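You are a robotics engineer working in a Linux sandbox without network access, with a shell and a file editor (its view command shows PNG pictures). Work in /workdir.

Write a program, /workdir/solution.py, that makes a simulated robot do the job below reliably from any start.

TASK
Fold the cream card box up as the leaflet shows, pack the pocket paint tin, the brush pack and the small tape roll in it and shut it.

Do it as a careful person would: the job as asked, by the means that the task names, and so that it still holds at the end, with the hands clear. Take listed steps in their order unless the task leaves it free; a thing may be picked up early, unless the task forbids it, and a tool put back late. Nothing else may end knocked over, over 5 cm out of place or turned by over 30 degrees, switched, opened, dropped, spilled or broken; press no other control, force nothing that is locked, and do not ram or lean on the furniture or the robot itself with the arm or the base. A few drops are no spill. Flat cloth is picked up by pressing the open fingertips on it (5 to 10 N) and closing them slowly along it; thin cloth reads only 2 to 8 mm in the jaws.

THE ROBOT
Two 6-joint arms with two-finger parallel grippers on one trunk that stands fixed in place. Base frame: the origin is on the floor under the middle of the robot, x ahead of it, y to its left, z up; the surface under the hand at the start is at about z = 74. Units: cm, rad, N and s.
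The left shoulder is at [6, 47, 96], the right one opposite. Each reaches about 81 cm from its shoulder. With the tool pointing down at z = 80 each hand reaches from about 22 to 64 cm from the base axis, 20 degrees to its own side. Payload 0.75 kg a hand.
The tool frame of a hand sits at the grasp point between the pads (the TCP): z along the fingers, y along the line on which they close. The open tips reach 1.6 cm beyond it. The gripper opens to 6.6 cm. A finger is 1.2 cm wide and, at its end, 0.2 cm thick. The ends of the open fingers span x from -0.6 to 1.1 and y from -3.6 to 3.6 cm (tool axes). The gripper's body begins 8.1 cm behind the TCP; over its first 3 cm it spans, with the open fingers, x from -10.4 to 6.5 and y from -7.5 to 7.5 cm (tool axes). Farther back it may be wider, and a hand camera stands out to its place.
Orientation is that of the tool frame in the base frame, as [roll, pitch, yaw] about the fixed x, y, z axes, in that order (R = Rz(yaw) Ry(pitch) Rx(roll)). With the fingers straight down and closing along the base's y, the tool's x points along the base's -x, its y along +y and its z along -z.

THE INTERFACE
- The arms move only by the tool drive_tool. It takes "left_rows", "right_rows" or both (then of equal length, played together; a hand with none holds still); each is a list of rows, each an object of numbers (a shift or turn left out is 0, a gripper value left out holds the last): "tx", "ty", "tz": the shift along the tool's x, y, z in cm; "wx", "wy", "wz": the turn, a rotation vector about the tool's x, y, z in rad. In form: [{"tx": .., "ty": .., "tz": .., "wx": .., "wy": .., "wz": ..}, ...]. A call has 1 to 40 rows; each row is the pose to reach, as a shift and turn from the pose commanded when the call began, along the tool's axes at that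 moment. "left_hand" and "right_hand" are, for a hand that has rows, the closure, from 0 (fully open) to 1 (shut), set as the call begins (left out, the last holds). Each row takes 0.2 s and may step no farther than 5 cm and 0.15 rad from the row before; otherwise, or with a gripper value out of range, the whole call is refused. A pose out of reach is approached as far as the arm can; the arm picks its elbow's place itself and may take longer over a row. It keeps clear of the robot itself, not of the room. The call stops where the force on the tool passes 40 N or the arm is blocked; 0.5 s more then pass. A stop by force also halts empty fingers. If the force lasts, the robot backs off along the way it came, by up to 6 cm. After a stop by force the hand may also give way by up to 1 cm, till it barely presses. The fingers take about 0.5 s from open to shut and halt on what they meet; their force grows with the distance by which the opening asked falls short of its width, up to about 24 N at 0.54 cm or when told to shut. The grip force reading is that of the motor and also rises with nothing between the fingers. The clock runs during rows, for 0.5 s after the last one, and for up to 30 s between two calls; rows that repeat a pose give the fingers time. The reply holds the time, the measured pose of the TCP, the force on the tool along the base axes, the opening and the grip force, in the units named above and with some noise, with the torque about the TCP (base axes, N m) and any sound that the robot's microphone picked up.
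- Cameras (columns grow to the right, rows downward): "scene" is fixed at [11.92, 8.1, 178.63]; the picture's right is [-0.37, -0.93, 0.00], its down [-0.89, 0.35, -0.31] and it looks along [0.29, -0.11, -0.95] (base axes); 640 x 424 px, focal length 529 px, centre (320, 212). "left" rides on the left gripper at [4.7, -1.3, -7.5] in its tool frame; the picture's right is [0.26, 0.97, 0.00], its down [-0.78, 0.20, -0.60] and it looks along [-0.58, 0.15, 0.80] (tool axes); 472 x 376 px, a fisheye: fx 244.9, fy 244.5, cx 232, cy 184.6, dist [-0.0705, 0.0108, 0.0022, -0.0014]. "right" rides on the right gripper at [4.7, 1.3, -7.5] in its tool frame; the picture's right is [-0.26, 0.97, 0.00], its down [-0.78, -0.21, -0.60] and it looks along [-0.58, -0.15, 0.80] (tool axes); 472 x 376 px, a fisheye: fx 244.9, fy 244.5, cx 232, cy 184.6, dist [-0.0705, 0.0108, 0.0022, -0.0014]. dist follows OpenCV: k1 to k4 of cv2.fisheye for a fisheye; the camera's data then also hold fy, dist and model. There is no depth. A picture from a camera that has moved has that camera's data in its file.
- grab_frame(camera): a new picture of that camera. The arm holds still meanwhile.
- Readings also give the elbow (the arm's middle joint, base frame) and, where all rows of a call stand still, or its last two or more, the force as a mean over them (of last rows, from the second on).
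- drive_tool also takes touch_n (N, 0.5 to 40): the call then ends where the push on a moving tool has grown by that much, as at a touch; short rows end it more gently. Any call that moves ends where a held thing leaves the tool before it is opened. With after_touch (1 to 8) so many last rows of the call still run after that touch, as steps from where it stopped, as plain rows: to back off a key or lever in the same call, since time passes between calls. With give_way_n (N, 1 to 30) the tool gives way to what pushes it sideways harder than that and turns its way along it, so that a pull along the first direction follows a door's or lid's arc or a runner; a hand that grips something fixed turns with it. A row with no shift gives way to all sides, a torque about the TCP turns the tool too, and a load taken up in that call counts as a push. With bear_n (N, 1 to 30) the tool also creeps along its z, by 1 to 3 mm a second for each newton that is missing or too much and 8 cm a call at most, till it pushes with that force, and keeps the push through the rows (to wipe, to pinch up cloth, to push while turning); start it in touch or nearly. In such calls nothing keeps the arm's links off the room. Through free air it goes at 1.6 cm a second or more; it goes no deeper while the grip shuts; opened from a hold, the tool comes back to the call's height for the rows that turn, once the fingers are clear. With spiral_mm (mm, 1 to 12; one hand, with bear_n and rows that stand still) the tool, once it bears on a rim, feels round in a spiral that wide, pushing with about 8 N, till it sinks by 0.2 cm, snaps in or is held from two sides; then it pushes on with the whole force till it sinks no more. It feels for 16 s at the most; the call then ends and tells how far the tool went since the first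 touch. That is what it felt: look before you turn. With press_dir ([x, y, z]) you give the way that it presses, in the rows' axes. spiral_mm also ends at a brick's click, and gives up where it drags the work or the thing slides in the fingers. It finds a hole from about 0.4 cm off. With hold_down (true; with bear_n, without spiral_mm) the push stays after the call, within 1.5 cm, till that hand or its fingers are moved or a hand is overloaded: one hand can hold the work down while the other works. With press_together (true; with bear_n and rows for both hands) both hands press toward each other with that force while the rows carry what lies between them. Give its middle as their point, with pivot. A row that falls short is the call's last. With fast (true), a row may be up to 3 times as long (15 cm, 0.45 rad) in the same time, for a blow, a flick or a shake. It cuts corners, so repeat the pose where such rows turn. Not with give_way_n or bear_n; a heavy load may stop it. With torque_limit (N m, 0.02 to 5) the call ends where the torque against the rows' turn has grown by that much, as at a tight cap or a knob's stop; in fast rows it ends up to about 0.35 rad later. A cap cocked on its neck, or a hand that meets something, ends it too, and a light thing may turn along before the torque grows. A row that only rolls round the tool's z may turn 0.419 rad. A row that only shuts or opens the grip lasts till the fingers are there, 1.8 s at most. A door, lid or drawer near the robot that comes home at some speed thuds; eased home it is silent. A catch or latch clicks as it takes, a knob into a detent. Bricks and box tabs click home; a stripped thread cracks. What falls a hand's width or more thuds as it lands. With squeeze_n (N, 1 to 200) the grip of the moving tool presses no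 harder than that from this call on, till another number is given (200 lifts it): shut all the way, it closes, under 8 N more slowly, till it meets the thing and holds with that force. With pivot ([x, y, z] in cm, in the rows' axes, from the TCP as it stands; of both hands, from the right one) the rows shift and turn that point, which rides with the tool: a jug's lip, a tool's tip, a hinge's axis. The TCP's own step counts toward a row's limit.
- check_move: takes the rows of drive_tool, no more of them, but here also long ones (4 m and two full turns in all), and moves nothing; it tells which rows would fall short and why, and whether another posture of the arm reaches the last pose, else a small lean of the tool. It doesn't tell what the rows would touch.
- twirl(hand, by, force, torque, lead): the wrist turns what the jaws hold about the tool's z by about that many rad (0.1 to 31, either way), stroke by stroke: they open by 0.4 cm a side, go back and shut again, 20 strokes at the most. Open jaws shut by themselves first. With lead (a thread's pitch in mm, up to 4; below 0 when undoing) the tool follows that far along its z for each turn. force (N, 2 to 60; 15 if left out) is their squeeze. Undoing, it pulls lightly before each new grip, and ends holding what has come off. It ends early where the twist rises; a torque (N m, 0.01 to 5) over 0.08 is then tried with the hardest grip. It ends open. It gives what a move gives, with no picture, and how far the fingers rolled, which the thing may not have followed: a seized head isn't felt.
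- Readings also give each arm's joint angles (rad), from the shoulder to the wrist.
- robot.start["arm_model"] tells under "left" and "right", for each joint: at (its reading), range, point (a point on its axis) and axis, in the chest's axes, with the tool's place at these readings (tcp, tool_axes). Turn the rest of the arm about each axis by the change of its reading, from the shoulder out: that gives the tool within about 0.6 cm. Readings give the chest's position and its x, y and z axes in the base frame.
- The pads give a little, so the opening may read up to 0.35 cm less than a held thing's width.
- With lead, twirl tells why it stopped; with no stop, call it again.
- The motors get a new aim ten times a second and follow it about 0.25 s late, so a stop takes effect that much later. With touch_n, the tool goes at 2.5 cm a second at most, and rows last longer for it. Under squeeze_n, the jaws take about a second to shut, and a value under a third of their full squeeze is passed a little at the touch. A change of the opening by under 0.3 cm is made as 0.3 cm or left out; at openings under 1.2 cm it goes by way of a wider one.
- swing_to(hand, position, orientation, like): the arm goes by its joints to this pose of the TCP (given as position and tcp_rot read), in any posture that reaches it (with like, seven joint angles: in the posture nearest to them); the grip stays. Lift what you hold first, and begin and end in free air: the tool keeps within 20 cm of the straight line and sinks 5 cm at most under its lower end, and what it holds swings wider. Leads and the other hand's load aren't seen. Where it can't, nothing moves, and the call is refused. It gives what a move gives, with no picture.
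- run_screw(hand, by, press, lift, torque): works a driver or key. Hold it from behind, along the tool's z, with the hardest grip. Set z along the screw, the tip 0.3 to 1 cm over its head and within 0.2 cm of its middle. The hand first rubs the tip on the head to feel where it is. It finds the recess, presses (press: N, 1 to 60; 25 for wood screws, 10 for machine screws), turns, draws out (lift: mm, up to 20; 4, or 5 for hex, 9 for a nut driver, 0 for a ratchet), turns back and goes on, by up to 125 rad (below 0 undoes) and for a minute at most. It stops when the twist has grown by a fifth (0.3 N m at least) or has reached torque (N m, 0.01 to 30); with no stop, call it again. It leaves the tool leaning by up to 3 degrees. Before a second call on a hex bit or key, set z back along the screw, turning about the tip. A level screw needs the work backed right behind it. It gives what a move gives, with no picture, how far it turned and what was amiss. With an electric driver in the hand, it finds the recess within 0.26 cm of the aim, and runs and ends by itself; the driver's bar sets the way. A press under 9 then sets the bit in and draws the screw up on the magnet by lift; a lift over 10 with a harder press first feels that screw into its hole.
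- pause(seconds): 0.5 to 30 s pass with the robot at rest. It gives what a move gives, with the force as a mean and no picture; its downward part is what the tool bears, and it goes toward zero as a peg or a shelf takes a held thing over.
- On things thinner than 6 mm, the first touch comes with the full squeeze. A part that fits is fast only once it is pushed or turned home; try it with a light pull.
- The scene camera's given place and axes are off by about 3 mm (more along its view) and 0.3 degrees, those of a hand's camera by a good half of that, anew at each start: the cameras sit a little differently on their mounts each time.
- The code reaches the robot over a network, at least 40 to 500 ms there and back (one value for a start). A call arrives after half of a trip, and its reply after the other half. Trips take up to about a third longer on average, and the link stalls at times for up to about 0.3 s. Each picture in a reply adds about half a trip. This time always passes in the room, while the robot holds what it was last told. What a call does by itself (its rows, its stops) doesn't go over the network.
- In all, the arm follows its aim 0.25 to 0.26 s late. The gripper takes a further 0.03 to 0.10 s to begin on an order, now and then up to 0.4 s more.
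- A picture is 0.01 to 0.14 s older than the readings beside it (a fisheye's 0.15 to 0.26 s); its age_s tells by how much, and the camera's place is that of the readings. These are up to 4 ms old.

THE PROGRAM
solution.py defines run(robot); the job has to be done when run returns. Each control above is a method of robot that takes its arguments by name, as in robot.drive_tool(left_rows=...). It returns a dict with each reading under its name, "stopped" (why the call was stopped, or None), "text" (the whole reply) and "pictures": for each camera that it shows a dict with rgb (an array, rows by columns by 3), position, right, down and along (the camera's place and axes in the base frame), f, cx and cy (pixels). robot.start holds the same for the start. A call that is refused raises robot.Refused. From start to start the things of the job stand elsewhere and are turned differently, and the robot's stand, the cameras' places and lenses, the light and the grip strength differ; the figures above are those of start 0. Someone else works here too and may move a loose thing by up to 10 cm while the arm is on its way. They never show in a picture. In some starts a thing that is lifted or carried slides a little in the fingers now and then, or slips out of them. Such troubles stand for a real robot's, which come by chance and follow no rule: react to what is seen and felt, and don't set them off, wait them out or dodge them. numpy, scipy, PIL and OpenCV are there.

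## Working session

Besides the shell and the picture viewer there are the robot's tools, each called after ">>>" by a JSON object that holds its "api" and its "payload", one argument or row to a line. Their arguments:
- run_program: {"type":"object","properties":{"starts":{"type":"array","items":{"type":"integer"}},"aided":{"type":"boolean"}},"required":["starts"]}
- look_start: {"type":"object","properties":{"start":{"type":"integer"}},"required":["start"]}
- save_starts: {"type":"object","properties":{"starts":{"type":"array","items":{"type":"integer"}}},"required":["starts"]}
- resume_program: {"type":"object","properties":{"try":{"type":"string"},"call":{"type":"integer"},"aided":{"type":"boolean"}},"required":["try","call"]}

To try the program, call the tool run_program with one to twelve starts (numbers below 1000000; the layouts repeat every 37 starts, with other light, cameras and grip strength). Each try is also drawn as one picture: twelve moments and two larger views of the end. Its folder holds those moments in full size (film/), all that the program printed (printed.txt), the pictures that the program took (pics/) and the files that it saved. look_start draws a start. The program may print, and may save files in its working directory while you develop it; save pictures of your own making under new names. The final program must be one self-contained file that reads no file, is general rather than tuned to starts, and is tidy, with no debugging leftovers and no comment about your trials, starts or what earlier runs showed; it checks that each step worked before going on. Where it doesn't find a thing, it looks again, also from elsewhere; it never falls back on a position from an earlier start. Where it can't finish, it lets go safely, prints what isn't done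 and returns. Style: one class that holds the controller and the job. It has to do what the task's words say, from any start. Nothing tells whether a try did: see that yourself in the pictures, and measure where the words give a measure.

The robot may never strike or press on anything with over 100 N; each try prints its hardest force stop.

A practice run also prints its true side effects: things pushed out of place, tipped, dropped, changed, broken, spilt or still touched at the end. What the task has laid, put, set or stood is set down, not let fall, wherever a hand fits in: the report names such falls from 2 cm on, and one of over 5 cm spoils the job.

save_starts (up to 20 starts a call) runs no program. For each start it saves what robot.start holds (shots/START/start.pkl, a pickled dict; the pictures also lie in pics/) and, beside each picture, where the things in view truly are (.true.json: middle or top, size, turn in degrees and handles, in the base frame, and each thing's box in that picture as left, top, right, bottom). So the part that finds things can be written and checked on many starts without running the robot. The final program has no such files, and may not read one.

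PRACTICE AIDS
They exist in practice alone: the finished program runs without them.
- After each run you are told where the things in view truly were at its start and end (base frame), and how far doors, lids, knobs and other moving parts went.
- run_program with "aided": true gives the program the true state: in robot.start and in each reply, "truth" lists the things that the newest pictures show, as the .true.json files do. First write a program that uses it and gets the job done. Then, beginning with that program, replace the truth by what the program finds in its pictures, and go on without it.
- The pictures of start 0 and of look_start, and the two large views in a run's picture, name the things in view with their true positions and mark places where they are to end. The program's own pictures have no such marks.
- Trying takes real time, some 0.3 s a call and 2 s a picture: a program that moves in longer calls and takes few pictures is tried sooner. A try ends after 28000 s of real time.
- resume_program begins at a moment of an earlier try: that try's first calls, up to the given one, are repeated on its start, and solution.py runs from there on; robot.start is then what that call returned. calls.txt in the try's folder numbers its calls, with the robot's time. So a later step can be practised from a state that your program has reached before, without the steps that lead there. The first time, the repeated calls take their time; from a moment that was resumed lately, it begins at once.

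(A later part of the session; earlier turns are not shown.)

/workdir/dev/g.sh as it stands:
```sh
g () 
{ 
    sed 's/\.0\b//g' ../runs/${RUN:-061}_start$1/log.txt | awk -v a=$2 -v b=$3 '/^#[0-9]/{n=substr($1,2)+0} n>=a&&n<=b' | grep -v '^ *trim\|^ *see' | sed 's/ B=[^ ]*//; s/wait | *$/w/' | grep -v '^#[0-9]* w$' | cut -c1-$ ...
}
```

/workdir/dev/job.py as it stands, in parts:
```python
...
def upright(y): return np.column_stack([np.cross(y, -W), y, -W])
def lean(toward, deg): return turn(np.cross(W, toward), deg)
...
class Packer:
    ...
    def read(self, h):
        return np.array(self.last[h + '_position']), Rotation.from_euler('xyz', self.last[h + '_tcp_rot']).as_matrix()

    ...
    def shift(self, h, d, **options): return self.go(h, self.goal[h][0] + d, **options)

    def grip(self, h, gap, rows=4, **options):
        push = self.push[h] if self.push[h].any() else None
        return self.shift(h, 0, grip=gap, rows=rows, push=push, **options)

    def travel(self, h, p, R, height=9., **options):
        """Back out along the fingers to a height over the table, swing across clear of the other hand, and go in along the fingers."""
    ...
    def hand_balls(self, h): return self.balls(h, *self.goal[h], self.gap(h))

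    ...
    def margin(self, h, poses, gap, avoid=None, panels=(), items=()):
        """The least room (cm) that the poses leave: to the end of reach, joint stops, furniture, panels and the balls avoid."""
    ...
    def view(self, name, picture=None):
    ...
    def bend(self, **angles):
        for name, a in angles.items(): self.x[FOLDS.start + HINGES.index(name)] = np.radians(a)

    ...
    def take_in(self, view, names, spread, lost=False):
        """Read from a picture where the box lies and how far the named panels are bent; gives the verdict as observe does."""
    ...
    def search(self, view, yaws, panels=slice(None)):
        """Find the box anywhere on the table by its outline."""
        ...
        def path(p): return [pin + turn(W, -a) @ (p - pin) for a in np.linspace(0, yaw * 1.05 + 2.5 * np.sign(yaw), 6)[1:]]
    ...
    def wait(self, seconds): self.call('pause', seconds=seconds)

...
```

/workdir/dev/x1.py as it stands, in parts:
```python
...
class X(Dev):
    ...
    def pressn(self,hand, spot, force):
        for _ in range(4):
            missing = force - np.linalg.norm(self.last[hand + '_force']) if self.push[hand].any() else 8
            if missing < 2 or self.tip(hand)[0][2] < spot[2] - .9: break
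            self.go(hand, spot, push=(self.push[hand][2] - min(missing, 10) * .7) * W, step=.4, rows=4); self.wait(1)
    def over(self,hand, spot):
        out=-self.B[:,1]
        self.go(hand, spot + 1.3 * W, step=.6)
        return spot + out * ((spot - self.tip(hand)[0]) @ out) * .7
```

>>> {"api": "resume_program", "payload": {
  "try": "066_start3",
  "call": 638,
  "aided": true
}}

```text
start 3: the program crashed; ended at 1260 s after 4 calls; force stops 0; side effects: kit box front is still touched; kit box inner is still touched; picture: runs/068_start3/film.png
truly, at the start (base frame, cm): cream card box middle [38.8, 17.7, 74.1], turned 36.0 degrees; pocket paint tin middle [64.3, -14.1, 74.8], turned -2.0 degrees; cream card box inside top [38.7, 17.8, 74.3], turned 36.0 degrees; brush pack middle [34.0, -5.6, 74.8], turned -11.0 degrees; small tape roll middle [34.2, -15.3, 74.9], turned 36.0 degrees; cream card box left side middle [29.7, 11.2, 74.1], turned to 0.0 degrees (shut 90.0, open 0.0); cream card box left back ear middle [23.6, 19.8, 74.1], turned to 0.0 degrees (shut 90.0, open 0.0); cream card box left front ear middle [36.0, 2.5, 74.1], turned to -0.0 degrees (shut 90.0, open 0.0); cream card box back wall middle [32.6, 26.3, 74.1], turned to -0.0 degrees (shut 90.0, open 0.0); cream card box front wall middle [45.0, 9.0, 74.1], turned to -0.0 degrees (shut 90.0, open 0.0); cream card box wall top middle [46.6, 6.8, 74.1], turned to -0.0 degrees (shut 90.0, open 0.0); cream card box right side middle [47.8, 24.2, 74.1], turned to 0.0 degrees (shut 90.0, open 0.0); cream card box inner wall middle [48.2, 4.5, 74.1], turned to -0.0 degrees (shut 90.0, open 0.0); cream card box left lid wing middle [18.4, 28.9, 74.1], turned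 to 0.0 degrees (shut 90.0, open 0.0); cream card box right back ear middle [41.7, 32.7, 74.1], turned to 0.0 degrees (shut 90.0, open 0.0); cream card box lid middle [26.7, 34.5, 74.1], turned to -0.0 degrees (shut 90.0, open 0.0)
truly, at the end (base frame, cm): cream card box middle [37.9, 6.1, 74.2], turned 7.0 degrees; pocket paint tin middle [64.3, -14.1, 74.8], turned -2.0 degrees; cream card box inside top [37.8, 6.2, 74.3], turned 7.0 degrees; brush pack middle [45.8, -17.8, 74.8], turned -1.0 degrees; small tape roll middle [26.0, -18.3, 74.9], turned 37.0 degrees; cream card box inner wall middle [38.8, -1.4, 77.0], turned to 120.8 degrees (shut 90.0, open 0.0); cream card box front wall middle [38.9, -2.0, 76.6], turned to 90.6 degrees (shut 90.0, open 0.0); cream card box wall top middle [38.9, -1.7, 79.2], turned to 58.6 degrees (shut 90.0, open 0.0); cream card box left side middle [29.4, 5.0, 76.6], turned to 91.8 degrees (shut 90.0, open 0.0); cream card box right side middle [46.4, 7.2, 76.6], turned to 91.8 degrees (shut 90.0, open 0.0); cream card box right back ear middle [42.7, 14.4, 76.5], turned to 94.8 degrees (shut 90.0, open 0.0); cream card box left back ear middle [31.1, 12.8, 76.5], turned to 95.8 degrees (shut 90.0, open 0.0); cream card box back wall middle [36.5, 16.6, 74.2], turned to -0.1 degrees (shut 90.0, open 0.0); box leaflet middle [70.4, 12.0, 87.3], turned -90.0 degrees; cream card box right lid wing middle [45.2, 28.2, 74.2], turned to 0.1 degrees (shut 90.0, open 0.0); cream card box lid middle [35.2, 26.6, 74.2], turned to 0.0 degrees (shut 90.0, open 0.0)
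truly, parts that move: cream card box left side turns from 90 (shut) to 0 (open) degrees: 0 at the start, 0 to 158.1 on the way, 91.8 at the end; cream card box left back ear turns from 90 (shut) to 0 (open) degrees: 0 at the start, -69.2 to 165.3 on the way, 95.8 at the end; cream card box left front ear turns from 90 (shut) to 0 (open) degrees: -0 at the start, -69.3 to 143.9 on the way, 90 at the end; cream card box back wall turns from 90 (shut) to 0 (open) degrees: -0 at the start, -0.1 to 1 on the way, -0.1 at the end; cream card box front wall turns from 90 (shut) to 0 (open) degrees: -0 at the start, -0 to 90.7 on the way, 90.6 at the end; cream card box wall top turns from 90 (shut) to 0 (open) degrees: -0 at the start, -2.1 to 58.6 on the way, 58.6 at the end; cream card box right side turns from 90 (shut) to 0 (open) degrees: 0 at the start, 0 to 159.2 on the way, 91.8 at the end; cream card box inner wall turns from 90 (shut) to 0 (open) degrees: -0 at the start, -0 to 138.3 on the way, 120.8 at the end
('066_start3', 638)
 90.6,58 v-7.50 w0.33 L5.0,9.21 F5/14 g0.8
 90.6,58 v-7.49 w0.33 L-4.3,11.11 F13/12 g0.8
 90.6,59 v-7.50 w0.33 L-4.3,11.11 F11/12 g0.8
Traceback (most recent call last):
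  File "solution.py", line 9, in run
    c.take_in(c.view(o), (), (.35, .35, .02))
              ~~~~~~^^^
  File "/workdir/dev/dv.py", line 96, in view
    v=super().view(name,picture)
  File "/workdir/dev/job.py", line 449, in view
    picture = picture or self.call('grab_frame', camera=name)['pictures'][name]
                         ~~~~~~~~~^^^^^^^^^^^^^^^^^^^^^^^^^^^
  File "/workdir/dev/x1.py", line 7, in call
    line=f"{s.lab} {f:.1f},{m:.0f} v{v:.2f} w{w:.2f} L{L[1]:.1f},{L[2]:.2f} F{np.linalg.norm(r['left_force']):.0f}/{np.linalg.norm(r['right_force']):.0f} g{s.gap('right'):.1f}"+' CLICK'*('click' in r['text'])
                                                                                             ~^^^^^^^^^^^^^^
KeyError: 'left_force'
```

```bash
cd /workdir/dev; sed -i "s/r\['left_force'\]/s.last['left_force']/; s/r\['right_force'\]/s.last['right_force']/" x1.py
```

```text
(no output)
```

>>> {"api": "resume_program", "payload": {
  "try": "066_start3",
  "call": 638,
  "aided": true
}}

```text
start 3: the program ran to its end; ended at 1312 s after 27 calls; force stops 0; side effects: kit box front is still touched; kit box inner is still touched; picture: runs/069_start3/film.png
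truly, at the start (base frame, cm): cream card box middle [38.8, 17.7, 74.1], turned 36.0 degrees; pocket paint tin middle [64.3, -14.1, 74.8], turned -2.0 degrees; cream card box inside top [38.7, 17.8, 74.3], turned 36.0 degrees; brush pack middle [34.0, -5.6, 74.8], turned -11.0 degrees; small tape roll middle [34.2, -15.3, 74.9], turned 36.0 degrees; cream card box left side middle [29.7, 11.2, 74.1], turned to 0.0 degrees (shut 90.0, open 0.0); cream card box left back ear middle [23.6, 19.8, 74.1], turned to 0.0 degrees (shut 90.0, open 0.0); cream card box left front ear middle [36.0, 2.5, 74.1], turned to -0.0 degrees (shut 90.0, open 0.0); cream card box back wall middle [32.6, 26.3, 74.1], turned to -0.0 degrees (shut 90.0, open 0.0); cream card box front wall middle [45.0, 9.0, 74.1], turned to -0.0 degrees (shut 90.0, open 0.0); cream card box wall top middle [46.6, 6.8, 74.1], turned to -0.0 degrees (shut 90.0, open 0.0); cream card box right side middle [47.8, 24.2, 74.1], turned to 0.0 degrees (shut 90.0, open 0.0); cream card box inner wall middle [48.2, 4.5, 74.1], turned to -0.0 degrees (shut 90.0, open 0.0); cream card box left lid wing middle [18.4, 28.9, 74.1], turned to 0.0 degrees (shut 90.0, open 0.0); cream card box right back ear middle [41.7, 32.7, 74.1], turned to 0.0 degrees (shut 90.0, open 0.0); cream card box lid middle [26.7, 34.5, 74.1], turned to -0.0 degrees (shut 90.0, open 0.0)
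truly, at the end (base frame, cm): cream card box middle [38.1, 6.2, 74.2], turned 6.0 degrees; pocket paint tin middle [64.3, -14.1, 74.8], turned -2.0 degrees; cream card box inside top [38.0, 6.4, 74.3], turned 6.0 degrees; brush pack middle [45.8, -17.8, 74.8], turned -1.0 degrees; small tape roll middle [26.0, -18.3, 74.9], turned 37.0 degrees; cream card box inner wall middle [38.9, -1.3, 77.0], turned to 118.8 degrees (shut 90.0, open 0.0); cream card box front wall middle [38.9, -1.9, 76.6], turned to 90.5 degrees (shut 90.0, open 0.0); cream card box wall top middle [38.9, -1.6, 79.2], turned to 60.7 degrees (shut 90.0, open 0.0); cream card box right side middle [46.6, 7.1, 76.6], turned to 91.8 degrees (shut 90.0, open 0.0); cream card box left side middle [29.5, 5.3, 76.6], turned to 91.8 degrees (shut 90.0, open 0.0); cream card box right back ear middle [43.0, 14.4, 76.5], turned to 94.8 degrees (shut 90.0, open 0.0); cream card box left back ear middle [31.4, 13.0, 76.5], turned to 95.8 degrees (shut 90.0, open 0.0); cream card box back wall middle [36.9, 16.7, 74.2], turned to -0.2 degrees (shut 90.0, open 0.0); cream card box lid middle [35.8, 26.8, 74.2], turned to 0.1 degrees (shut 90.0, open 0.0); cream card box right lid wing middle [45.8, 28.2, 74.2], turned to 0.1 degrees (shut 90.0, open 0.0); box leaflet middle [70.4, 12.0, 87.3], turned -90.0 degrees
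truly, parts that move: cream card box left side turns from 90 (shut) to 0 (open) degrees: 0 at the start, 0 to 91.9 on the way, 91.8 at the end; cream card box left back ear turns from 90 (shut) to 0 (open) degrees: 0 at the start, 0 to 95.8 on the way, 95.8 at the end; cream card box left front ear turns from 90 (shut) to 0 (open) degrees: -0 at the start, -0 to -0 on the way, -0 at the end; cream card box back wall turns from 90 (shut) to 0 (open) degrees: -0 at the start, -1.2 to -0 on the way, -0.2 at the end; cream card box front wall turns from 90 (shut) to 0 (open) degrees: -0 at the start, -0 to 90.6 on the way, 90.5 at the end; cream card box wall top turns from 90 (shut) to 0 (open) degrees: -0 at the start, -0 to 61 on the way, 60.7 at the end; cream card box right side turns from 90 (shut) to 0 (open) degrees: 0 at the start, 0 to 91.9 on the way, 91.8 at the end; cream card box inner wall turns from 90 (shut) to 0 (open) degrees: -0 at the start, -0 to 120.9 on the way, 118.8 at the end
('066_start3', 638)
 90.6,58 v-7.50 w0.33 L5.0,9.21 F5/14 g0.8
 90.6,58 v-7.49 w0.33 L-4.3,11.11 F13/12 g0.8
 90.6,59 v-7.50 w0.33 L-4.3,11.11 F11/12 g0.8
 90.6,59 v-7.49 w0.33 L-7.7,8.38 F13/12 g0.8
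-7.5 90.6,59 v-7.50 w0.33 L-7.3,6.69 F3/12 g0.8
-7.5 90.5,60 v-7.49 w0.32 L-7.2,5.51 F18/12 g0.8
-7.2 90.5,60 v-7.50 w0.31 L-7.0,6.53 F12/12 g0.8
-7.2 90.5,60 v-7.49 w0.31 L-6.8,5.31 F15/11 g0.8
-7.2 90.5,61 v-7.49 w0.31 L-6.8,5.30 F23/11 g0.8
-6.9 90.5,61 v-7.50 w0.30 L-6.5,6.66 F12/12 g0.8
-6.9 90.5,61 v-7.49 w0.30 L-6.1,3.83 F7/11 g0.8
draw 90.5,61 v-7.49 w0.31 L-6.1,3.75 F5/36 g0.8
draw 90.5,61 v-7.49 w0.31 L-6.1,3.62 F4/33 g0.8
```

```bash
cd /workdir/dev; cat > /workdir/solution.py <<'EOF'
import sys; sys.path.insert(0,'/workdir/dev')
from x1 import *
def run(robot):
    c=X(robot,[('066_start3',638)]); c.digits=0; c.rescue=False
    h,o='right','left'; along,out=c.B[:,0],-c.B[:,1]; u=5.5
    S=min((lean(along,20)@lean(-out,30)@upright(along*f) for f in(1,-1)),key=lambda S:-c.margin(o,[(c.at(u,-7.5,5.3),S)],0,avoid=c.hand_balls(h)))
    c.bend(front=90, rim=58, inner=122)
    c.travel(o, c.at(u, -7.8, 5.2) - 7 * S[:, 2], S, grip=4); c.wait(.5)
    c.take_in(c.view(o), (), (.35, .35, .02))
    c.go(o, c.at(u,-7.8,8.2), grip=0, rows=3)
    c.lab='open'; c.go(h, c.tip(h)[0], push=0*W, rows=2); c.grip(h,1.3,rows=3)
    c.lab='light'; c.grip(h,0,rows=10,squeeze_n=6); c.wait(2); print(c.last['right_grasp_force'])
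    c.lab='press'
    c.pressn(o,c.over(o,c.at(u,-7.8,5.2)),29); c.wait(4)
    for f in (8,14):
        c.lab='draw%d'%f
        c.shift(h, 0, push=-f * W, rows=4); c.wait(5)
EOF
```

```text
(no output)
```

>>> {"api": "resume_program", "payload": {
  "try": "066_start3",
  "call": 638,
  "aided": true
}}

```text
start 3: the program ran to its end; ended at 1300 s after 21 calls; force stops 0; side effects: kit box front is still touched; kit box roll is still touched; kit box inner is still touched; picture: runs/070_start3/film.png
truly, at the start (base frame, cm): cream card box middle [38.8, 17.7, 74.1], turned 36.0 degrees; pocket paint tin middle [64.3, -14.1, 74.8], turned -2.0 degrees; cream card box inside top [38.7, 17.8, 74.3], turned 36.0 degrees; brush pack middle [34.0, -5.6, 74.8], turned -11.0 degrees; small tape roll middle [34.2, -15.3, 74.9], turned 36.0 degrees; cream card box left side middle [29.7, 11.2, 74.1], turned to 0.0 degrees (shut 90.0, open 0.0); cream card box left back ear middle [23.6, 19.8, 74.1], turned to 0.0 degrees (shut 90.0, open 0.0); cream card box left front ear middle [36.0, 2.5, 74.1], turned to -0.0 degrees (shut 90.0, open 0.0); cream card box back wall middle [32.6, 26.3, 74.1], turned to -0.0 degrees (shut 90.0, open 0.0); cream card box front wall middle [45.0, 9.0, 74.1], turned to -0.0 degrees (shut 90.0, open 0.0); cream card box wall top middle [46.6, 6.8, 74.1], turned to -0.0 degrees (shut 90.0, open 0.0); cream card box right side middle [47.8, 24.2, 74.1], turned to 0.0 degrees (shut 90.0, open 0.0); cream card box inner wall middle [48.2, 4.5, 74.1], turned to -0.0 degrees (shut 90.0, open 0.0); cream card box left lid wing middle [18.4, 28.9, 74.1], turned to 0.0 degrees (shut 90.0, open 0.0); cream card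 box right back ear middle [41.7, 32.7, 74.1], turned to 0.0 degrees (shut 90.0, open 0.0); cream card box lid middle [26.7, 34.5, 74.1], turned to -0.0 degrees (shut 90.0, open 0.0)
truly, at the end (base frame, cm): cream card box middle [38.3, 6.2, 74.2], turned 7.0 degrees; pocket paint tin middle [64.3, -14.1, 74.8], turned -2.0 degrees; cream card box inside top [38.3, 6.3, 74.3], turned 7.0 degrees; brush pack middle [45.8, -17.8, 74.8], turned -1.0 degrees; small tape roll middle [26.0, -18.3, 74.9], turned 37.0 degrees; cream card box inner wall middle [39.2, -1.3, 76.9], turned to 109.3 degrees (shut 90.0, open 0.0); cream card box front wall middle [39.2, -1.9, 76.6], turned to 89.9 degrees (shut 90.0, open 0.0); cream card box wall top middle [39.2, -1.6, 79.2], turned to 70.8 degrees (shut 90.0, open 0.0); cream card box right side middle [46.8, 7.2, 76.6], turned to 91.7 degrees (shut 90.0, open 0.0); cream card box left side middle [29.8, 5.2, 76.6], turned to 91.7 degrees (shut 90.0, open 0.0); cream card box right back ear middle [43.2, 14.4, 76.5], turned to 94.7 degrees (shut 90.0, open 0.0); cream card box left back ear middle [31.6, 13.0, 76.5], turned to 95.7 degrees (shut 90.0, open 0.0); cream card box back wall middle [37.1, 16.7, 74.2], turned to -0.2 degrees (shut 90.0, open 0.0); box leaflet middle [70.4, 12.0, 87.3], turned -90.0 degrees; cream card box lid middle [35.9, 26.8, 74.2], turned to 0.1 degrees (shut 90.0, open 0.0); cream card box right lid wing middle [45.9, 28.2, 74.2], turned to 0.1 degrees (shut 90.0, open 0.0)
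truly, parts that move: cream card box left side turns from 90 (shut) to 0 (open) degrees: 0 at the start, 0 to 91.8 on the way, 91.7 at the end; cream card box left back ear turns from 90 (shut) to 0 (open) degrees: 0 at the start, 0 to 95.8 on the way, 95.7 at the end; cream card box left front ear turns from 90 (shut) to 0 (open) degrees: -0 at the start, -0 to -0 on the way, -0 at the end; cream card box back wall turns from 90 (shut) to 0 (open) degrees: -0 at the start, -1.5 to 0.4 on the way, -0.2 at the end; cream card box front wall turns from 90 (shut) to 0 (open) degrees: -0 at the start, -0 to 90.6 on the way, 89.9 at the end; cream card box wall top turns from 90 (shut) to 0 (open) degrees: -0 at the start, -0 to 70.8 on the way, 70.8 at the end; cream card box right side turns from 90 (shut) to 0 (open) degrees: 0 at the start, 0 to 91.9 on the way, 91.7 at the end; cream card box inner wall turns from 90 (shut) to 0 (open) degrees: -0 at the start, -0 to 123.9 on the way, 109.3 at the end
('066_start3', 638)
 90.6,58 v-7.50 w0.33 L5.0,9.21 F5/14 g0.8
 90.6,58 v-7.49 w0.33 L-4.3,11.11 F13/12 g0.8
 90.6,59 v-7.50 w0.33 L-4.3,11.11 F11/12 g0.8
 90.6,59 v-7.49 w0.33 L-7.6,8.38 F13/12 g0.8
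open 90.5,59 v-7.50 w0.33 L-7.9,8.32 F13/6 g0.8
open 90.1,48 v-6.71 w0.53 L-7.8,8.31 F11/4 g1.4
light 90.5,50 v-7.07 w0.44 L-7.8,8.33 F9/8 g1.1
5.2
press 90.5,50 v-7.09 w0.44 L-7.8,6.70 F4/6 g1.1
press 90.5,52 v-7.14 w0.41 L-7.7,5.85 F16/7 g1.1
press 90.5,53 v-7.19 w0.39 L-7.7,5.84 F16/7 g1.0
press 90.5,59 v-7.50 w0.33 L-7.8,5.77 F23/4 g0.8
press 90.5,60 v-7.49 w0.32 L-7.8,5.76 F23/4 g0.8
press 90.5,61 v-7.49 w0.31 L-7.7,5.74 F29/4 g0.8
press 90.4,62 v-7.50 w0.29 L-7.7,5.72 F28/3 g0.8
draw8 90.3,64 v-7.49 w0.27 L-7.7,5.71 F26/12 g0.9
draw8 90.0,70 v-7.50 w0.22 L-7.7,5.66 F28/12 g0.9
draw14 90.0,70 v-7.50 w0.21 L-7.7,5.66 F27/16 g0.9
draw14 89.9,71 v-7.50 w0.20 L-7.7,5.65 F27/16 g0.9
```

```bash
cd /workdir/dev; cat > t46.py <<'EOF'
import glob,re,pickle,sys
rows=[]
for d in sorted(glob.glob('../runs/06[1-6]_start*')+sum([glob.glob(f'../runs/{r}_start*') for r in sys.argv[1:]],[])):
    try: L=open(d+'/log.txt').read().split('\n')
    except: continue
    cur=None
    for l in L:
        if l.startswith('    ridge'): cur=dict(d=d[8:].replace('start',''),r=l[10:],ph=0,rim=None,click=0,l=None,rr=None,F=0)
        elif cur:
            m=re.search(r'rim=(-?[\d.]+)',l)
            isl=re.match(r'#\d+ \w* ?l \S*?,(\S*?),(\S*) e\S* F(\S*)',l); isr=re.match(r'#\d+ \w* ?r ',l)
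            if 'pinch' in l: cur['ph']=1
            if cur['ph']==1 and isl and float(isl[1])<-6 and float(isl[2])<6.2: cur['ph']=2
            if cur['ph']==2 and isl: cur['F']=isl[3]; cur['at']=(isl[1],isl[2])
            if cur['ph']==2 and isr: cur['l']=cur['rim']; cur['ph']=3
            elif cur['ph']==3 and isr: cur['rr']=cur['rim']; cur['ph']=4
            if m: cur['rim']=float(m[1])
            if 'click' in l and not cur['click']: cur['click']=cur['ph']
            if 'SURVEY' in l or 'BACK OFF' in l:
                if cur['ph']>=3: rows.append(cur)
                cur=None
import numpy as np
def key(c):
    S=[float(x) for x in re.search(r'\[(.*?)\]',c['r'])[1].split()]; return (round(S[1],1),abs(S[0]))
for c in sorted(rows,key=key): print(c['d'],key(c),c['r'].split('[')[0],c['at'],c['F'],'L',c['l'],'R',c['rr'],'click',c['click'])
EOF
python3 t46.py
```

```text
061_10 (-0.5, 0.15) -3 5.5  ('-7.9', '5.7') 6,-6,32 L 61.0 R 70.0 click 4
061_4 (-0.5, 0.15) -3 7  ('-7.9', '5.5') 5,-4,34 L 61.0 R 90.0 click 3
061_16 (-0.5, 0.3) -3 5.5  ('-7.9', '5.7') 2,0,31 L 62.0 R 71.0 click 0
061_16 (-0.5, 0.3) -3 5.5  ('-7.9', '5.7') -8,9,30 L 63.0 R 84.0 click 3
061_2 (-0.5, 0.3) -3 5.5  ('-7.8', '5.7') -4,4,28 L 60.0 R 70.0 click 0
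061_8 (-0.5, 0.3) -3 5.5  ('-8.0', '5.8') -1,4,31 L 59.0 R 69.0 click 0
061_8 (-0.5, 0.3) -3 5.5  ('-7.9', '5.7') 3,-1,34 L 61.0 R 68.0 click 4
066_15 (-0.5, 0.3) -3 5.5  ('-8.1', '5.6') -8,10,25 L 61.0 R 68.0 click 0
066_15 (-0.5, 0.3) -3 5.5  ('-8.0', '5.7') 10,-8,25 L 72.0 R 88.0 click 3
066_19 (-0.5, 0.3) -3 5.5  ('-7.8', '5.5') -14,14,22 L 80.0 R 95.0 click 3
066_3 (-0.5, 0.3) -3 5.5  ('-8.0', '5.8') 7,-6,30 L 60.0 R 71.0 click 0
066_3 (-0.5, 0.3) -3 5.5  ('-7.9', '5.8') 1,-1,27 L 61.0 R 70.0 click 0
066_43 (-0.5, 0.3) -3 5.5  ('-7.9', '5.6') 6,-7,30 L 61.0 R 72.0 click 4
066_9 (-0.5, 0.3) -3 5.5  ('-7.9', '5.6') -9,11,24 L 60.0 R 70.0 click 4
061_10 (-0.3, 0.16) -3 5.5  ('-7.8', '5.6') 8,-7,36 L 60.0 R 60.0 click 0
061_4 (-0.3, 0.16) -3 5.5  ('-7.8', '5.4') 0,1,33 L 60.0 R 71.0 click 0
061_4 (-0.3, 0.16) -3 7  ('-8.0', '5.5') -13,11,28 L 61.0 R 71.0 click 0
061_5 (-0.3, 0.16) -3 5.5  ('-7.7', '5.4') -8,8,28 L 81.0 R 93.0 click 2
061_6 (-0.3, 0.16) -3 7  ('-7.2', '5.3') 8,-6,26 L 60.0 R 80.0 click 3
061_5 (-0.3, 0.32) -3 5.5  ('-7.8', '5.2') 6,-6,25 L 97.0 R 96.0 click 0
061_7 (-0.3, 0.32) -3 5.5  ('-7.8', '5.6') 1,0,32 L 63.0 R 88.0 click 3
061_1 (-0.2, 0.49) 3 -5.5  ('-7.6', '5.5') -1,-1,32 L 60.0 R 71.0 click 0
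061_12 (-0.2, 0.49) 3 -5.5  ('-7.9', '5.7') 0,-11,34 L 60.0 R 71.0 click 0
061_12 (-0.2, 0.49) 3 -5.5  ('-7.8', '5.7') 0,-5,31 L 62.0 R 80.0 click 3
061_13 (-0.2, 0.49) 3 -5.5  ('-7.7', '5.3') 1,-6,24 L 94.0 R 94.0 click 0
061_13 (-0.2, 0.49) 3 -5.5  ('-7.7', '5.4') 0,-13,31 L 80.0 R 93.0 click 2
064_13 (-0.2, 0.49) 3 -5.5  ('-7.9', '5.5') -0,4,28 L 80.0 R 83.0 click 2
066_14 (-0.2, 0.49) 3 -5.5  ('-7.9', '5.9') -2,-2,30 L 61.0 R 71.0 click 0
066_14 (-0.2, 0.49) 3 -5.5  ('-8.0', '6.0') -1,0,30 L 61.0 R 74.0 click 4
066_17 (-0.2, 0.49) 3 -5.5  ('-7.9', '5.8') -2,4,28 L 60.0 R 70.0 click 0
066_18 (-0.2, 0.49) 3 -5.5  ('-7.8', '5.5') -1,3,26 L 60.0 R 68.0 click 0
066_49 (-0.2, 0.49) 3 -5.5  ('-7.8', '5.5') 0,-10,29 L 81.0 R 86.0 click 2
061_0 (0.0, 0.5) 1.5 -5.5  ('-7.9', '5.5') -1,-3,32 L 61.0 R 85.0 click 3
061_1 (-0.0, 0.64) 1.5 -5.5  ('-8.0', '5.5') -1,-1,32 L 62.0 R 69.0 click 0
061_1 (0.0, 0.64) 0 -5.5  ('-7.9', '5.5') -1,-2,30 L 64.0 R 91.0 click 3
061_13 (-0.0, 0.64) 3 -5.5  ('-7.9', '5.3') 1,-3,24 L 97.0 R 96.0 click 0
061_2 (-0.0, 0.64) 1.5 -5.5  ('-8.2', '5.8') -4,15,31 L 62.0 R 69.0 click 4
066_11 (-0.0, 0.64) 3 -5.5  ('-7.9', '5.8') -1,-11,30 L 76.0 R 88.0 click 3
066_17 (-0.0, 0.64) 3 -5.5  ('-7.9', '5.7') -2,11,26 L 61.0 R 73.0 click 4
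066_18 (0.0, 0.64) 3 -5.5  ('-7.9', '5.6') -1,-8,26 L 65.0 R 70.0 click 4
066_3 (0.0, 0.64) 0 -7  ('-8.2', '6.0') -3,2,26 L 61.0 R 68.0 click 0
066_3 (0.0, 0.64) 1.5 -5.5  ('-8.2', '6.0') -0,-2,27 L 68.0 R 69.0 click 4
```

```bash
cd /workdir/dev; cat > /workdir/solution.py <<'EOF'
import sys; sys.path.insert(0,'/workdir/dev')
from x1 import *
def run(robot):
    c=X(robot,[('066_start3',638)]); c.digits=0; c.rescue=False
    h,o='right','left'; along,out=c.B[:,0],-c.B[:,1]; u=5.5
    S=min((lean(along,20)@lean(-out,30)@upright(along*f) for f in(1,-1)),key=lambda S:-c.margin(o,[(c.at(u,-7.5,5.3),S)],0,avoid=c.hand_balls(h)))
    c.bend(front=90, rim=58, inner=122)
    c.travel(o, c.at(u, -7.8, 5.2) - 7 * S[:, 2], S, grip=4); c.wait(.5)
    c.take_in(c.view(o), (), (.35, .35, .02))
    c.go(o, c.at(u,-7.8,8.2), grip=0, rows=3)
    c.lab='open'; c.go(h, c.tip(h)[0], push=0*W, rows=2); c.grip(h,1.3,rows=3)
    c.lab='medium'; c.grip(h,0,rows=10,squeeze_n=12); c.wait(2); print(c.last['right_grasp_force'])
    c.lab='press'; spot=c.over(o,c.at(u,-7.7,5.2))
    c.pressn(o,spot,29); c.wait(2)
    for f,s in ((14,0),(20,0),(20,6)):
        c.lab='draw%d,%d'%(f,s)
        c.shift(h, 0, push=-f * W+s*out, rows=4); c.wait(5)
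        if 'click' in c.heard: return
    c.lab='press35'; c.pressn(o,spot,36); c.wait(6)
EOF
```

```text
(no output)
```

>>> {"api": "resume_program", "payload": {
  "try": "066_start3",
  "call": 638,
  "aided": true
}}

```text
start 3: the program ran to its end; ended at 1318 s after 28 calls; force stops 0; side effects: kit box front is still touched; kit box roll is still touched; kit box inner is still touched; picture: runs/071_start3/film.png
truly, at the start (base frame, cm): cream card box middle [38.8, 17.7, 74.1], turned 36.0 degrees; pocket paint tin middle [64.3, -14.1, 74.8], turned -2.0 degrees; cream card box inside top [38.7, 17.8, 74.3], turned 36.0 degrees; brush pack middle [34.0, -5.6, 74.8], turned -11.0 degrees; small tape roll middle [34.2, -15.3, 74.9], turned 36.0 degrees; cream card box left side middle [29.7, 11.2, 74.1], turned to 0.0 degrees (shut 90.0, open 0.0); cream card box left back ear middle [23.6, 19.8, 74.1], turned to 0.0 degrees (shut 90.0, open 0.0); cream card box left front ear middle [36.0, 2.5, 74.1], turned to -0.0 degrees (shut 90.0, open 0.0); cream card box back wall middle [32.6, 26.3, 74.1], turned to -0.0 degrees (shut 90.0, open 0.0); cream card box front wall middle [45.0, 9.0, 74.1], turned to -0.0 degrees (shut 90.0, open 0.0); cream card box wall top middle [46.6, 6.8, 74.1], turned to -0.0 degrees (shut 90.0, open 0.0); cream card box right side middle [47.8, 24.2, 74.1], turned to 0.0 degrees (shut 90.0, open 0.0); cream card box inner wall middle [48.2, 4.5, 74.1], turned to -0.0 degrees (shut 90.0, open 0.0); cream card box left lid wing middle [18.4, 28.9, 74.1], turned to 0.0 degrees (shut 90.0, open 0.0); cream card box right back ear middle [41.7, 32.7, 74.1], turned to 0.0 degrees (shut 90.0, open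 0.0); cream card box lid middle [26.7, 34.5, 74.1], turned to -0.0 degrees (shut 90.0, open 0.0)
truly, at the end (base frame, cm): cream card box middle [37.9, 5.8, 74.2], turned 8.0 degrees; pocket paint tin middle [64.3, -14.1, 74.8], turned -2.0 degrees; cream card box inside top [37.9, 6.0, 74.3], turned 8.0 degrees; brush pack middle [45.8, -17.8, 74.8], turned -1.0 degrees; small tape roll middle [26.0, -18.3, 74.9], turned 37.0 degrees; cream card box front wall middle [39.1, -2.3, 76.6], turned to 90.3 degrees (shut 90.0, open 0.0); cream card box inner wall middle [39.0, -1.6, 76.6], turned to 86.4 degrees (shut 90.0, open 0.0); cream card box wall top middle [39.0, -1.9, 79.0], turned to 94.2 degrees (shut 90.0, open 0.0); cream card box right side middle [46.4, 7.0, 76.6], turned to 91.5 degrees (shut 90.0, open 0.0); cream card box left side middle [29.4, 4.6, 76.6], turned to 91.5 degrees (shut 90.0, open 0.0); cream card box right back ear middle [42.6, 14.1, 76.5], turned to 94.7 degrees (shut 90.0, open 0.0); cream card box left back ear middle [31.0, 12.4, 76.5], turned to 95.7 degrees (shut 90.0, open 0.0); cream card box back wall middle [36.4, 16.3, 74.2], turned to -0.0 degrees (shut 90.0, open 0.0); box leaflet middle [70.4, 12.0, 87.3], turned -90.0 degrees; cream card box lid middle [35.0, 26.3, 74.2], turned to 0.0 degrees (shut 90.0, open 0.0); cream card box right lid wing middle [44.9, 28.1, 74.2], turned to 0.1 degrees (shut 90.0, open 0.0)
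truly, parts that move: cream card box left side turns from 90 (shut) to 0 (open) degrees: 0 at the start, 0 to 91.9 on the way, 91.5 at the end; cream card box left back ear turns from 90 (shut) to 0 (open) degrees: 0 at the start, 0 to 95.8 on the way, 95.7 at the end; cream card box left front ear turns from 90 (shut) to 0 (open) degrees: -0 at the start, -0 to -0 on the way, -0 at the end; cream card box back wall turns from 90 (shut) to 0 (open) degrees: -0 at the start, -1.3 to 0.3 on the way, -0 at the end; cream card box front wall turns from 90 (shut) to 0 (open) degrees: -0 at the start, -0 to 90.6 on the way, 90.3 at the end; cream card box wall top turns from 90 (shut) to 0 (open) degrees: -0 at the start, -0 to 94.2 on the way, 94.2 at the end; cream card box right side turns from 90 (shut) to 0 (open) degrees: 0 at the start, 0 to 91.9 on the way, 91.5 at the end; cream card box inner wall turns from 90 (shut) to 0 (open) degrees: -0 at the start, -0 to 122.8 on the way, 86.4 at the end
('066_start3', 638)
 90.6,58 v-7.50 w0.33 L5.0,9.21 F5/14 g0.8
 90.6,58 v-7.49 w0.33 L-4.2,11.02 F14/12 g0.8
 90.6,59 v-7.50 w0.33 L-4.3,11.03 F12/12 g0.8
 90.6,59 v-7.49 w0.33 L-7.7,8.38 F13/12 g0.8
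open 90.5,59 v-7.50 w0.33 L-8.0,8.37 F13/7 g0.8
open 90.2,47 v-6.73 w0.52 L-7.9,8.39 F12/5 g1.4
medium 90.6,54 v-7.30 w0.38 L-8.0,8.39 F10/4 g0.9
medium 90.6,55 v-7.35 w0.36 L-8.0,8.38 F8/4 g0.9
10.7
press 90.6,56 v-7.37 w0.36 L-7.7,6.68 F4/4 g0.9
press 90.5,57 v-7.42 w0.34 L-7.6,5.76 F17/6 g0.9
press 90.5,59 v-7.50 w0.33 L-7.7,5.75 F16/12 g0.8
press 90.5,59 v-7.49 w0.32 L-7.8,5.73 F24/11 g0.8
press 90.5,60 v-7.49 w0.32 L-7.8,5.73 F24/10 g0.8
draw14,0 90.5,61 v-7.49 w0.31 L-7.6,5.70 F27/19 g0.8
draw14,0 90.1,68 v-7.50 w0.23 L-7.5,5.63 F28/18 g0.8
draw20,0 90.0,69 v-7.50 w0.22 L-7.5,5.61 F27/29 g0.8
draw20,0 89.9,71 v-7.50 w0.20 L-7.5,5.59 F27/28 g0.8
draw20,6 89.9,71 v-7.50 w0.20 L-7.6,5.60 F26/26 g0.8
press35 89.9,72 v-7.50 w0.19 L-7.5,5.60 F31/25 g0.8
press35 90.3,94 v-7.50 w-0.08 L-7.5,5.35 F36/17 g0.9 CLICK
```

```bash
cd /workdir/dev; cat > /workdir/solution.py <<'EOF'
import sys; sys.path.insert(0,'/workdir/dev')
from x1 import *
def run(robot):
    c=X(robot,[('066_start3',638)]); c.digits=0; c.rescue=False
    h,o='right','left'; along,out=c.B[:,0],-c.B[:,1]; u=5.5
    S=min((lean(along,20)@lean(-out,30)@upright(along*f) for f in(1,-1)),key=lambda S:-c.margin(o,[(c.at(u,-7.5,5.3),S)],0,avoid=c.hand_balls(h)))
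    c.bend(front=90, rim=58, inner=122)
    c.travel(o, c.at(u, -7.8, 5.2) - 7 * S[:, 2], S, grip=4); c.wait(.5)
    c.take_in(c.view(o), (), (.35, .35, .02))
    c.go(o, c.at(u,-7.8,8.2), grip=0, rows=3)
    c.lab='press'; spot=c.over(o,c.at(u,-7.7,5.2))
    c.pressn(o,spot,29); c.wait(2)
    c.lab='draw'; c.shift(h, 0, push=-20 * W, rows=4); c.wait(5)
    for i in range(5):
        print(c.push[o][2]); c.lab='more%d'%i
        c.go(o, spot, push=(c.push[o][2] - 2.5) * W, step=.4, rows=4); c.wait(3)
        if 'click' in c.heard: return
EOF
```

```text
(no output)
```

>>> {"api": "resume_program", "payload": {
  "try": "066_start3",
  "call": 638,
  "aided": true
}}

```text
start 3: the program ran to its end; ended at 1301 s after 23 calls; force stops 0; side effects: kit box front is still touched; kit box roll is still touched; kit box inner is still touched; picture: runs/072_start3/film.png
truly, at the start (base frame, cm): cream card box middle [38.8, 17.7, 74.1], turned 36.0 degrees; pocket paint tin middle [64.3, -14.1, 74.8], turned -2.0 degrees; cream card box inside top [38.7, 17.8, 74.3], turned 36.0 degrees; brush pack middle [34.0, -5.6, 74.8], turned -11.0 degrees; small tape roll middle [34.2, -15.3, 74.9], turned 36.0 degrees; cream card box left side middle [29.7, 11.2, 74.1], turned to 0.0 degrees (shut 90.0, open 0.0); cream card box left back ear middle [23.6, 19.8, 74.1], turned to 0.0 degrees (shut 90.0, open 0.0); cream card box left front ear middle [36.0, 2.5, 74.1], turned to -0.0 degrees (shut 90.0, open 0.0); cream card box back wall middle [32.6, 26.3, 74.1], turned to -0.0 degrees (shut 90.0, open 0.0); cream card box front wall middle [45.0, 9.0, 74.1], turned to -0.0 degrees (shut 90.0, open 0.0); cream card box wall top middle [46.6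, 6.8, 74.1], turned to -0.0 degrees (shut 90.0, open 0.0); cream card box right side middle [47.8, 24.2, 74.1], turned to 0.0 degrees (shut 90.0, open 0.0); cream card box inner wall middle [48.2, 4.5, 74.1], turned to -0.0 degrees (shut 90.0, open 0.0); cream card box left lid wing middle [18.4, 28.9, 74.1], turned to 0.0 degrees (shut 90.0, open 0.0); cream card box right back ear middle [41.7, 32.7, 74.1], turned to 0.0 degrees (shut 90.0, open 0.0); cream card box lid middle [26.7, 34.5, 74.1], turned to -0.0 degrees (shut 90.0, open 0.0)
truly, at the end (base frame, cm): cream card box middle [38.0, 6.1, 74.2], turned 7.0 degrees; pocket paint tin middle [64.3, -14.1, 74.8], turned -2.0 degrees; cream card box inside top [37.9, 6.3, 74.3], turned 7.0 degrees; brush pack middle [45.8, -17.8, 74.8], turned -1.0 degrees; small tape roll middle [26.0, -18.3, 74.9], turned 37.0 degrees; cream card box inner wall middle [38.8, -1.3, 76.7], turned to 97.8 degrees (shut 90.0, open 0.0); cream card box front wall middle [38.9, -2.0, 76.6], turned to 89.9 degrees (shut 90.0, open 0.0); cream card box wall top middle [38.9, -1.6, 79.1], turned to 82.7 degrees (shut 90.0, open 0.0); cream card box right side middle [46.5, 7.1, 76.6], turned to 91.6 degrees (shut 90.0, open 0.0); cream card box left side middle [29.4, 5.1, 76.6], turned to 91.6 degrees (shut 90.0, open 0.0); cream card box right back ear middle [42.9, 14.3, 76.5], turned to 94.8 degrees (shut 90.0, open 0.0); cream card box left back ear middle [31.3, 12.9, 76.5], turned to 95.8 degrees (shut 90.0, open 0.0); cream card box back wall middle [36.7, 16.7, 74.2], turned to -0.2 degrees (shut 90.0, open 0.0); box leaflet middle [70.4, 12.0, 87.3], turned -90.0 degrees; cream card box lid middle [35.5, 26.7, 74.2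], turned to 0.1 degrees (shut 90.0, open 0.0); cream card box right lid wing middle [45.5, 28.2, 74.2], turned to 0.1 degrees (shut 90.0, open 0.0)
truly, parts that move: cream card box left side turns from 90 (shut) to 0 (open) degrees: 0 at the start, 0 to 91.9 on the way, 91.6 at the end; cream card box left back ear turns from 90 (shut) to 0 (open) degrees: 0 at the start, 0 to 95.8 on the way, 95.8 at the end; cream card box left front ear turns from 90 (shut) to 0 (open) degrees: -0 at the start, -0 to -0 on the way, -0 at the end; cream card box back wall turns from 90 (shut) to 0 (open) degrees: -0 at the start, -1.1 to -0 on the way, -0.2 at the end; cream card box front wall turns from 90 (shut) to 0 (open) degrees: -0 at the start, -0 to 90.6 on the way, 89.9 at the end; cream card box wall top turns from 90 (shut) to 0 (open) degrees: -0 at the start, -0 to 82.7 on the way, 82.7 at the end; cream card box right side turns from 90 (shut) to 0 (open) degrees: 0 at the start, 0 to 91.9 on the way, 91.6 at the end; cream card box inner wall turns from 90 (shut) to 0 (open) degrees: -0 at the start, -0 to 120.9 on the way, 97.8 at the end
('066_start3', 638)
 90.6,58 v-7.50 w0.33 L5.0,9.21 F5/14 g0.8
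 90.6,58 v-7.49 w0.33 L-4.3,11.11 F13/12 g0.8
 90.6,59 v-7.50 w0.33 L-4.3,11.11 F11/12 g0.8
 90.6,59 v-7.49 w0.33 L-7.6,8.38 F13/12 g0.8
press 90.6,59 v-7.50 w0.33 L-7.6,6.61 F3/12 g0.8
press 90.5,59 v-7.49 w0.32 L-7.5,5.71 F18/12 g0.8
press 90.5,60 v-7.50 w0.32 L-7.6,5.72 F16/12 g0.8
draw 90.3,67 v-7.50 w0.24 L-7.5,5.64 F26/37 g0.8
draw 89.9,71 v-7.50 w0.20 L-7.5,5.60 F28/34 g0.8
-17.675414790095473
more0 89.9,71 v-7.50 w0.20 L-7.5,5.59 F36/32 g0.8
more0 89.8,72 v-7.50 w0.19 L-7.5,5.58 F34/31 g0.8
-20.175414790095473
more1 89.9,72 v-7.49 w0.19 L-7.5,5.58 F34/32 g0.8
-22.675414790095473
more2 89.8,72 v-7.50 w0.19 L-7.5,5.58 F36/31 g0.8
more2 89.9,83 v-7.50 w0.06 L-7.5,5.46 F33/25 g0.8 CLICK
```

```bash
cd /workdir/dev; for s in 9 15 43 19 17 49; do echo "-- $s"; awk '/==|#####/{st=$0} /^#[0-9]/{p2=p1; p1=$0} /BACK OFF/{print st; print substr(p2,1,80); print substr(p1,1,80); print substr($0,1,70)}' ../runs/066_start$s/log.txt | sed 's/\.0\b//g; s/^ *//' ; done
```

```text
-- 9
== moving the box into reach
#375 wait | 
#376  pic left | 
BACK OFF the box has been brought into reach
== moving the box into reach
#770 wait | 
#771  pic right | 
BACK OFF the box is not where it was
== folding the flap panel
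#874  l -3.9,29.7,2.6 e0.1,1.4,-0.1 F-11,28,8 g3.6 | flap=32 B=37.8,-17.1,0.1/
#875  l -3.9,28.1,3.7 e0.1,2.4,0.4 F3,-5,-0 g3.6 | flap=24 B=38.4,-17.3,0.1/4/
BACK OFF stopped in row 6 (left hand): the force on the tool passe
== folding the flap panel
#910 wait | 
#911  pic right | 
BACK OFF the box is not where it was
== moving the box into reach
#954 wait | 
#955  pic right | 
BACK OFF the box is not where it was
-- 15
== folding the far panel
#221  l 10.2,0.4,0.7 e-0.2,0.4,0 F27,-8,-5 g6.6 | B=37.6,6.8,0/1/0
#222  l 9.7,0.8,0.9 e-0.2,0.4,-1.6 F-11,7,2 g6.6 | B=37,6.8,0.1/2/0 stopped in
BACK OFF stopped in row 3 (right hand): the force on the tool pass
== moving the box into reach
#458 wait | 
#459  pic left | 
BACK OFF the box has been brought into reach
== moving the box into reach
#913 wait | 
#914  pic right | 
BACK OFF the box is not where it was
== moving the box into reach
#1022 wait | 
#1023  pic right | 
BACK OFF the box is not where it was
-- 43
== folding the far panel
#189  l 10.1,3.4,0.9 e-0.4,0.5,0.2 F20,-1,-5 g6.6 | F=1 B=38.5,6.3,0/-5/0
#190  l 9.3,3.8,1 e-0.4,0.4,-1.6 F-9,4,2 g6.6 | B=37.7,6.4,0.1/-4/0 stopped in
BACK OFF stopped in row 3 (right hand): the force on the tool pass
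== moving the box into reach
#432 wait | 
#433  pic left | 
BACK OFF the box has been brought into reach
== packing the brush pack
#697  r 11.2,-16.6,1.6 e0.3,0.1,1.1 F-5,-3,17 g5.3 | 
#698  r 11.3,-16.5,1.6 e0.3,0.2,1.1 F-5,-3,14 g0 | 
BACK OFF the brush pack is not in the fingers
-- 19
== folding the far front ear panel
#336  r 10.8,-7.7,3.1 e0,-0.1,0.1 F-8,-8,3 g6.6 | 
#337  r 6.6,-6.7,2.8 e-0.1,-5.1,1.5 F-13,-21,11 g6.6 | F=92 ff=77 B=37.8,7.1
BACK OFF the arm falls short
== moving the box into reach
#367 wait | 
#368  pic left | 
BACK OFF the box has been brought into reach
== folding the far front ear panel
#389  r -3.9,-4.1,0.6 e0.1,-0.1,-0.9 F-1,-2,18 g0 | B=37.6,9.8,0/4/0 right h
#390 SURVEY r -3.9,-4.1,0.6 e1.5,32.1,-24.1 F-2,-1,18 g0 |  right hand out of 
BACK OFF the arm falls short
-- 17
== folding the far wing panel
#827 wait | 
#828  pic left | 
BACK OFF the far wing panel stays flat
== folding the flap panel
#905 wait | 
#906  pic right | 
BACK OFF the box is not where it was
-- 49
== folding the flap panel
#767 wait | 
#768  pic right | 
BACK OFF the box is not where it was
```

```bash
cd /workdir/dev; RUN=066; . ./g.sh; g 19 326 342 210; echo ...; g 19 376 398 230
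```

```text
#327  pic left | 
    vis look [0.2 0.1 0.4] 
#328  l -0,15.8,7.8 e-0,-0,-0 F-6,5,2 g0 | 
#329  l -0.1,16.1,2.5 e-0.1,0.1,0.2 F2,-3,4 g0 | 
#330  l 0,16.1,1.2 e0,0.1,0.1 F-3,3,4 g0 | 
#331  l 0,16,0.4 e0,0,0.1 F-1,1,8 g0 | 
#332  l 0,16,0.4 e0,0,0.1 F1,-0,19 g0 | 
#333  r 9.2,-10.8,9.2 e0,0.2,0.3 F-6,-5,3 g6.6 | 
#335  pic right | 
    vis look [0.3 0.1 0.5] 
#336  r 10.8,-7.7,3.1 e0,-0.1,0.1 F-8,-8,3 g6.6 | 
#337  r 6.6,-6.7,2.8 e-0.1,-5.1,1.5 F-13,-21,11 g6.6 | F=92 ff=77 right hand out of reach, approached as far as the arm can: row 24 (row 24: joint 2 at its end (1 is at the shoulder); short by 0.5
    BACK OFF the arm falls short
#338  r 6.5,-6.3,3 e-0.1,0.4,-0.2 F1,0,-3 g6.6 | ff=82
#339  r 4.7,-5.7,8.8 e-0.4,0.3,-0.9 F0,-0,-5 g6.6 | F=90 ff=43
#340  l -0.4,16.1,0.7 e-0.2,0,0.1 F0,0,-6 g0 |
#341  l -0.4,16.1,7.5 e-0.3,0.1,-0.1 F-1,1,-6 g0 | 
#342 SURVEY l -6.1,33.4,17.2 e-0.1,-0,0.2 F7,-3,-1 g0 | 
...
#376  r -7.2,-3.8,7 e0,0.2,-0.1 F5,15,-3 g0 | 
#377  r -4.2,-4.3,2.2 e-0.2,-0.3,-0.4 F-6,-12,2 g0 | 
#378  r -4,-3.9,1.2 e-0,0.1,-0.1 F1,4,3 g0 | 
#379  r -4,-4.1,0.6 e-0,-0.1,0.1 F-3,-6,9 g0 | N=73
#380  r -4,-4.1,0.6 e0,-0.1,0.1 F-4,-5,17 g0 |  right hand out of reach, approached as far as the arm can: row 3 (row 3: the arm would meet the robot's body; short by 0.5 cm and 
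#381  l 6.5,-8.7,9.8 e0,0.1,-0.1 F-12,19,-1 g6.6 | 
#383  pic left | 
    vis look [ 0.2  0.1 -0.5] 
#384  l 7.6,-8.8,3 e-0.1,-0.1,-0 F-10,15,2 g6.6 | 
#385  l 7.1,-0.8,1.3 e-0.3,-0,-0 F-9,11,2 g6.6 | F=82 ff=170
#386 wait | ff=171
#387  l 6.6,-6.4,2.3 e-0.2,0.3,-0.2 F-11,14,2 g6.6 | F=81 ff=99 fb=-35
#388  l -5.3,33.6,17.1 e-0.2,0.1,0.1 F9,-4,-2 g6.6 | fb=-34
#389  r -3.9,-4.1,0.6 e0.1,-0.1,-0.9 F-1,-2,18 g0 | right hand out of reach, approached as far as the arm can: row 1 (row 1: the arm would meet the robot's body; short by 0.4 cm and 
#390 SURVEY r -3.9,-4.1,0.6 e1.5,32.1,-24.1 F-2,-1,18 g0 |  right hand out of reach, approached as far as the arm can: row 1 (row 1: the arm would meet the robot's body; short by 1.5 cm and 
    BACK OFF the arm falls short
#391  r -3.9,-4.1,0.6 e-0,-0,-0.3 F5,8,4 g0 | N=74
#392  r -5.6,-4.7,5.1 e-0.5,-0.6,-2.5 F6,14,-4 g0 | N=76
#393 SURVEY r -5.7,-35.9,23.5 e-0.2,0.2,-1.2 F6,4,0 g0 | 
#394  r -5.7,-36,23.4 e-0.2,0.2,-1.3 F3,3,0 g0 | 
#395  r -10.8,-35.1,18.6 e-0.3,0.1,-1.4 F1,-0,2 g0 | 
    gauge right [-0.06  0.1  -1.34 -1.48  1.21 -0.06]
#397  r -9.8,-24.4,17 e-0.1,-0,0 F-5,-8,-1 g0 | 
#398  r -9.6,-24.4,17 e0,-0,0 F-2,-3,1 g6.6 | 
```

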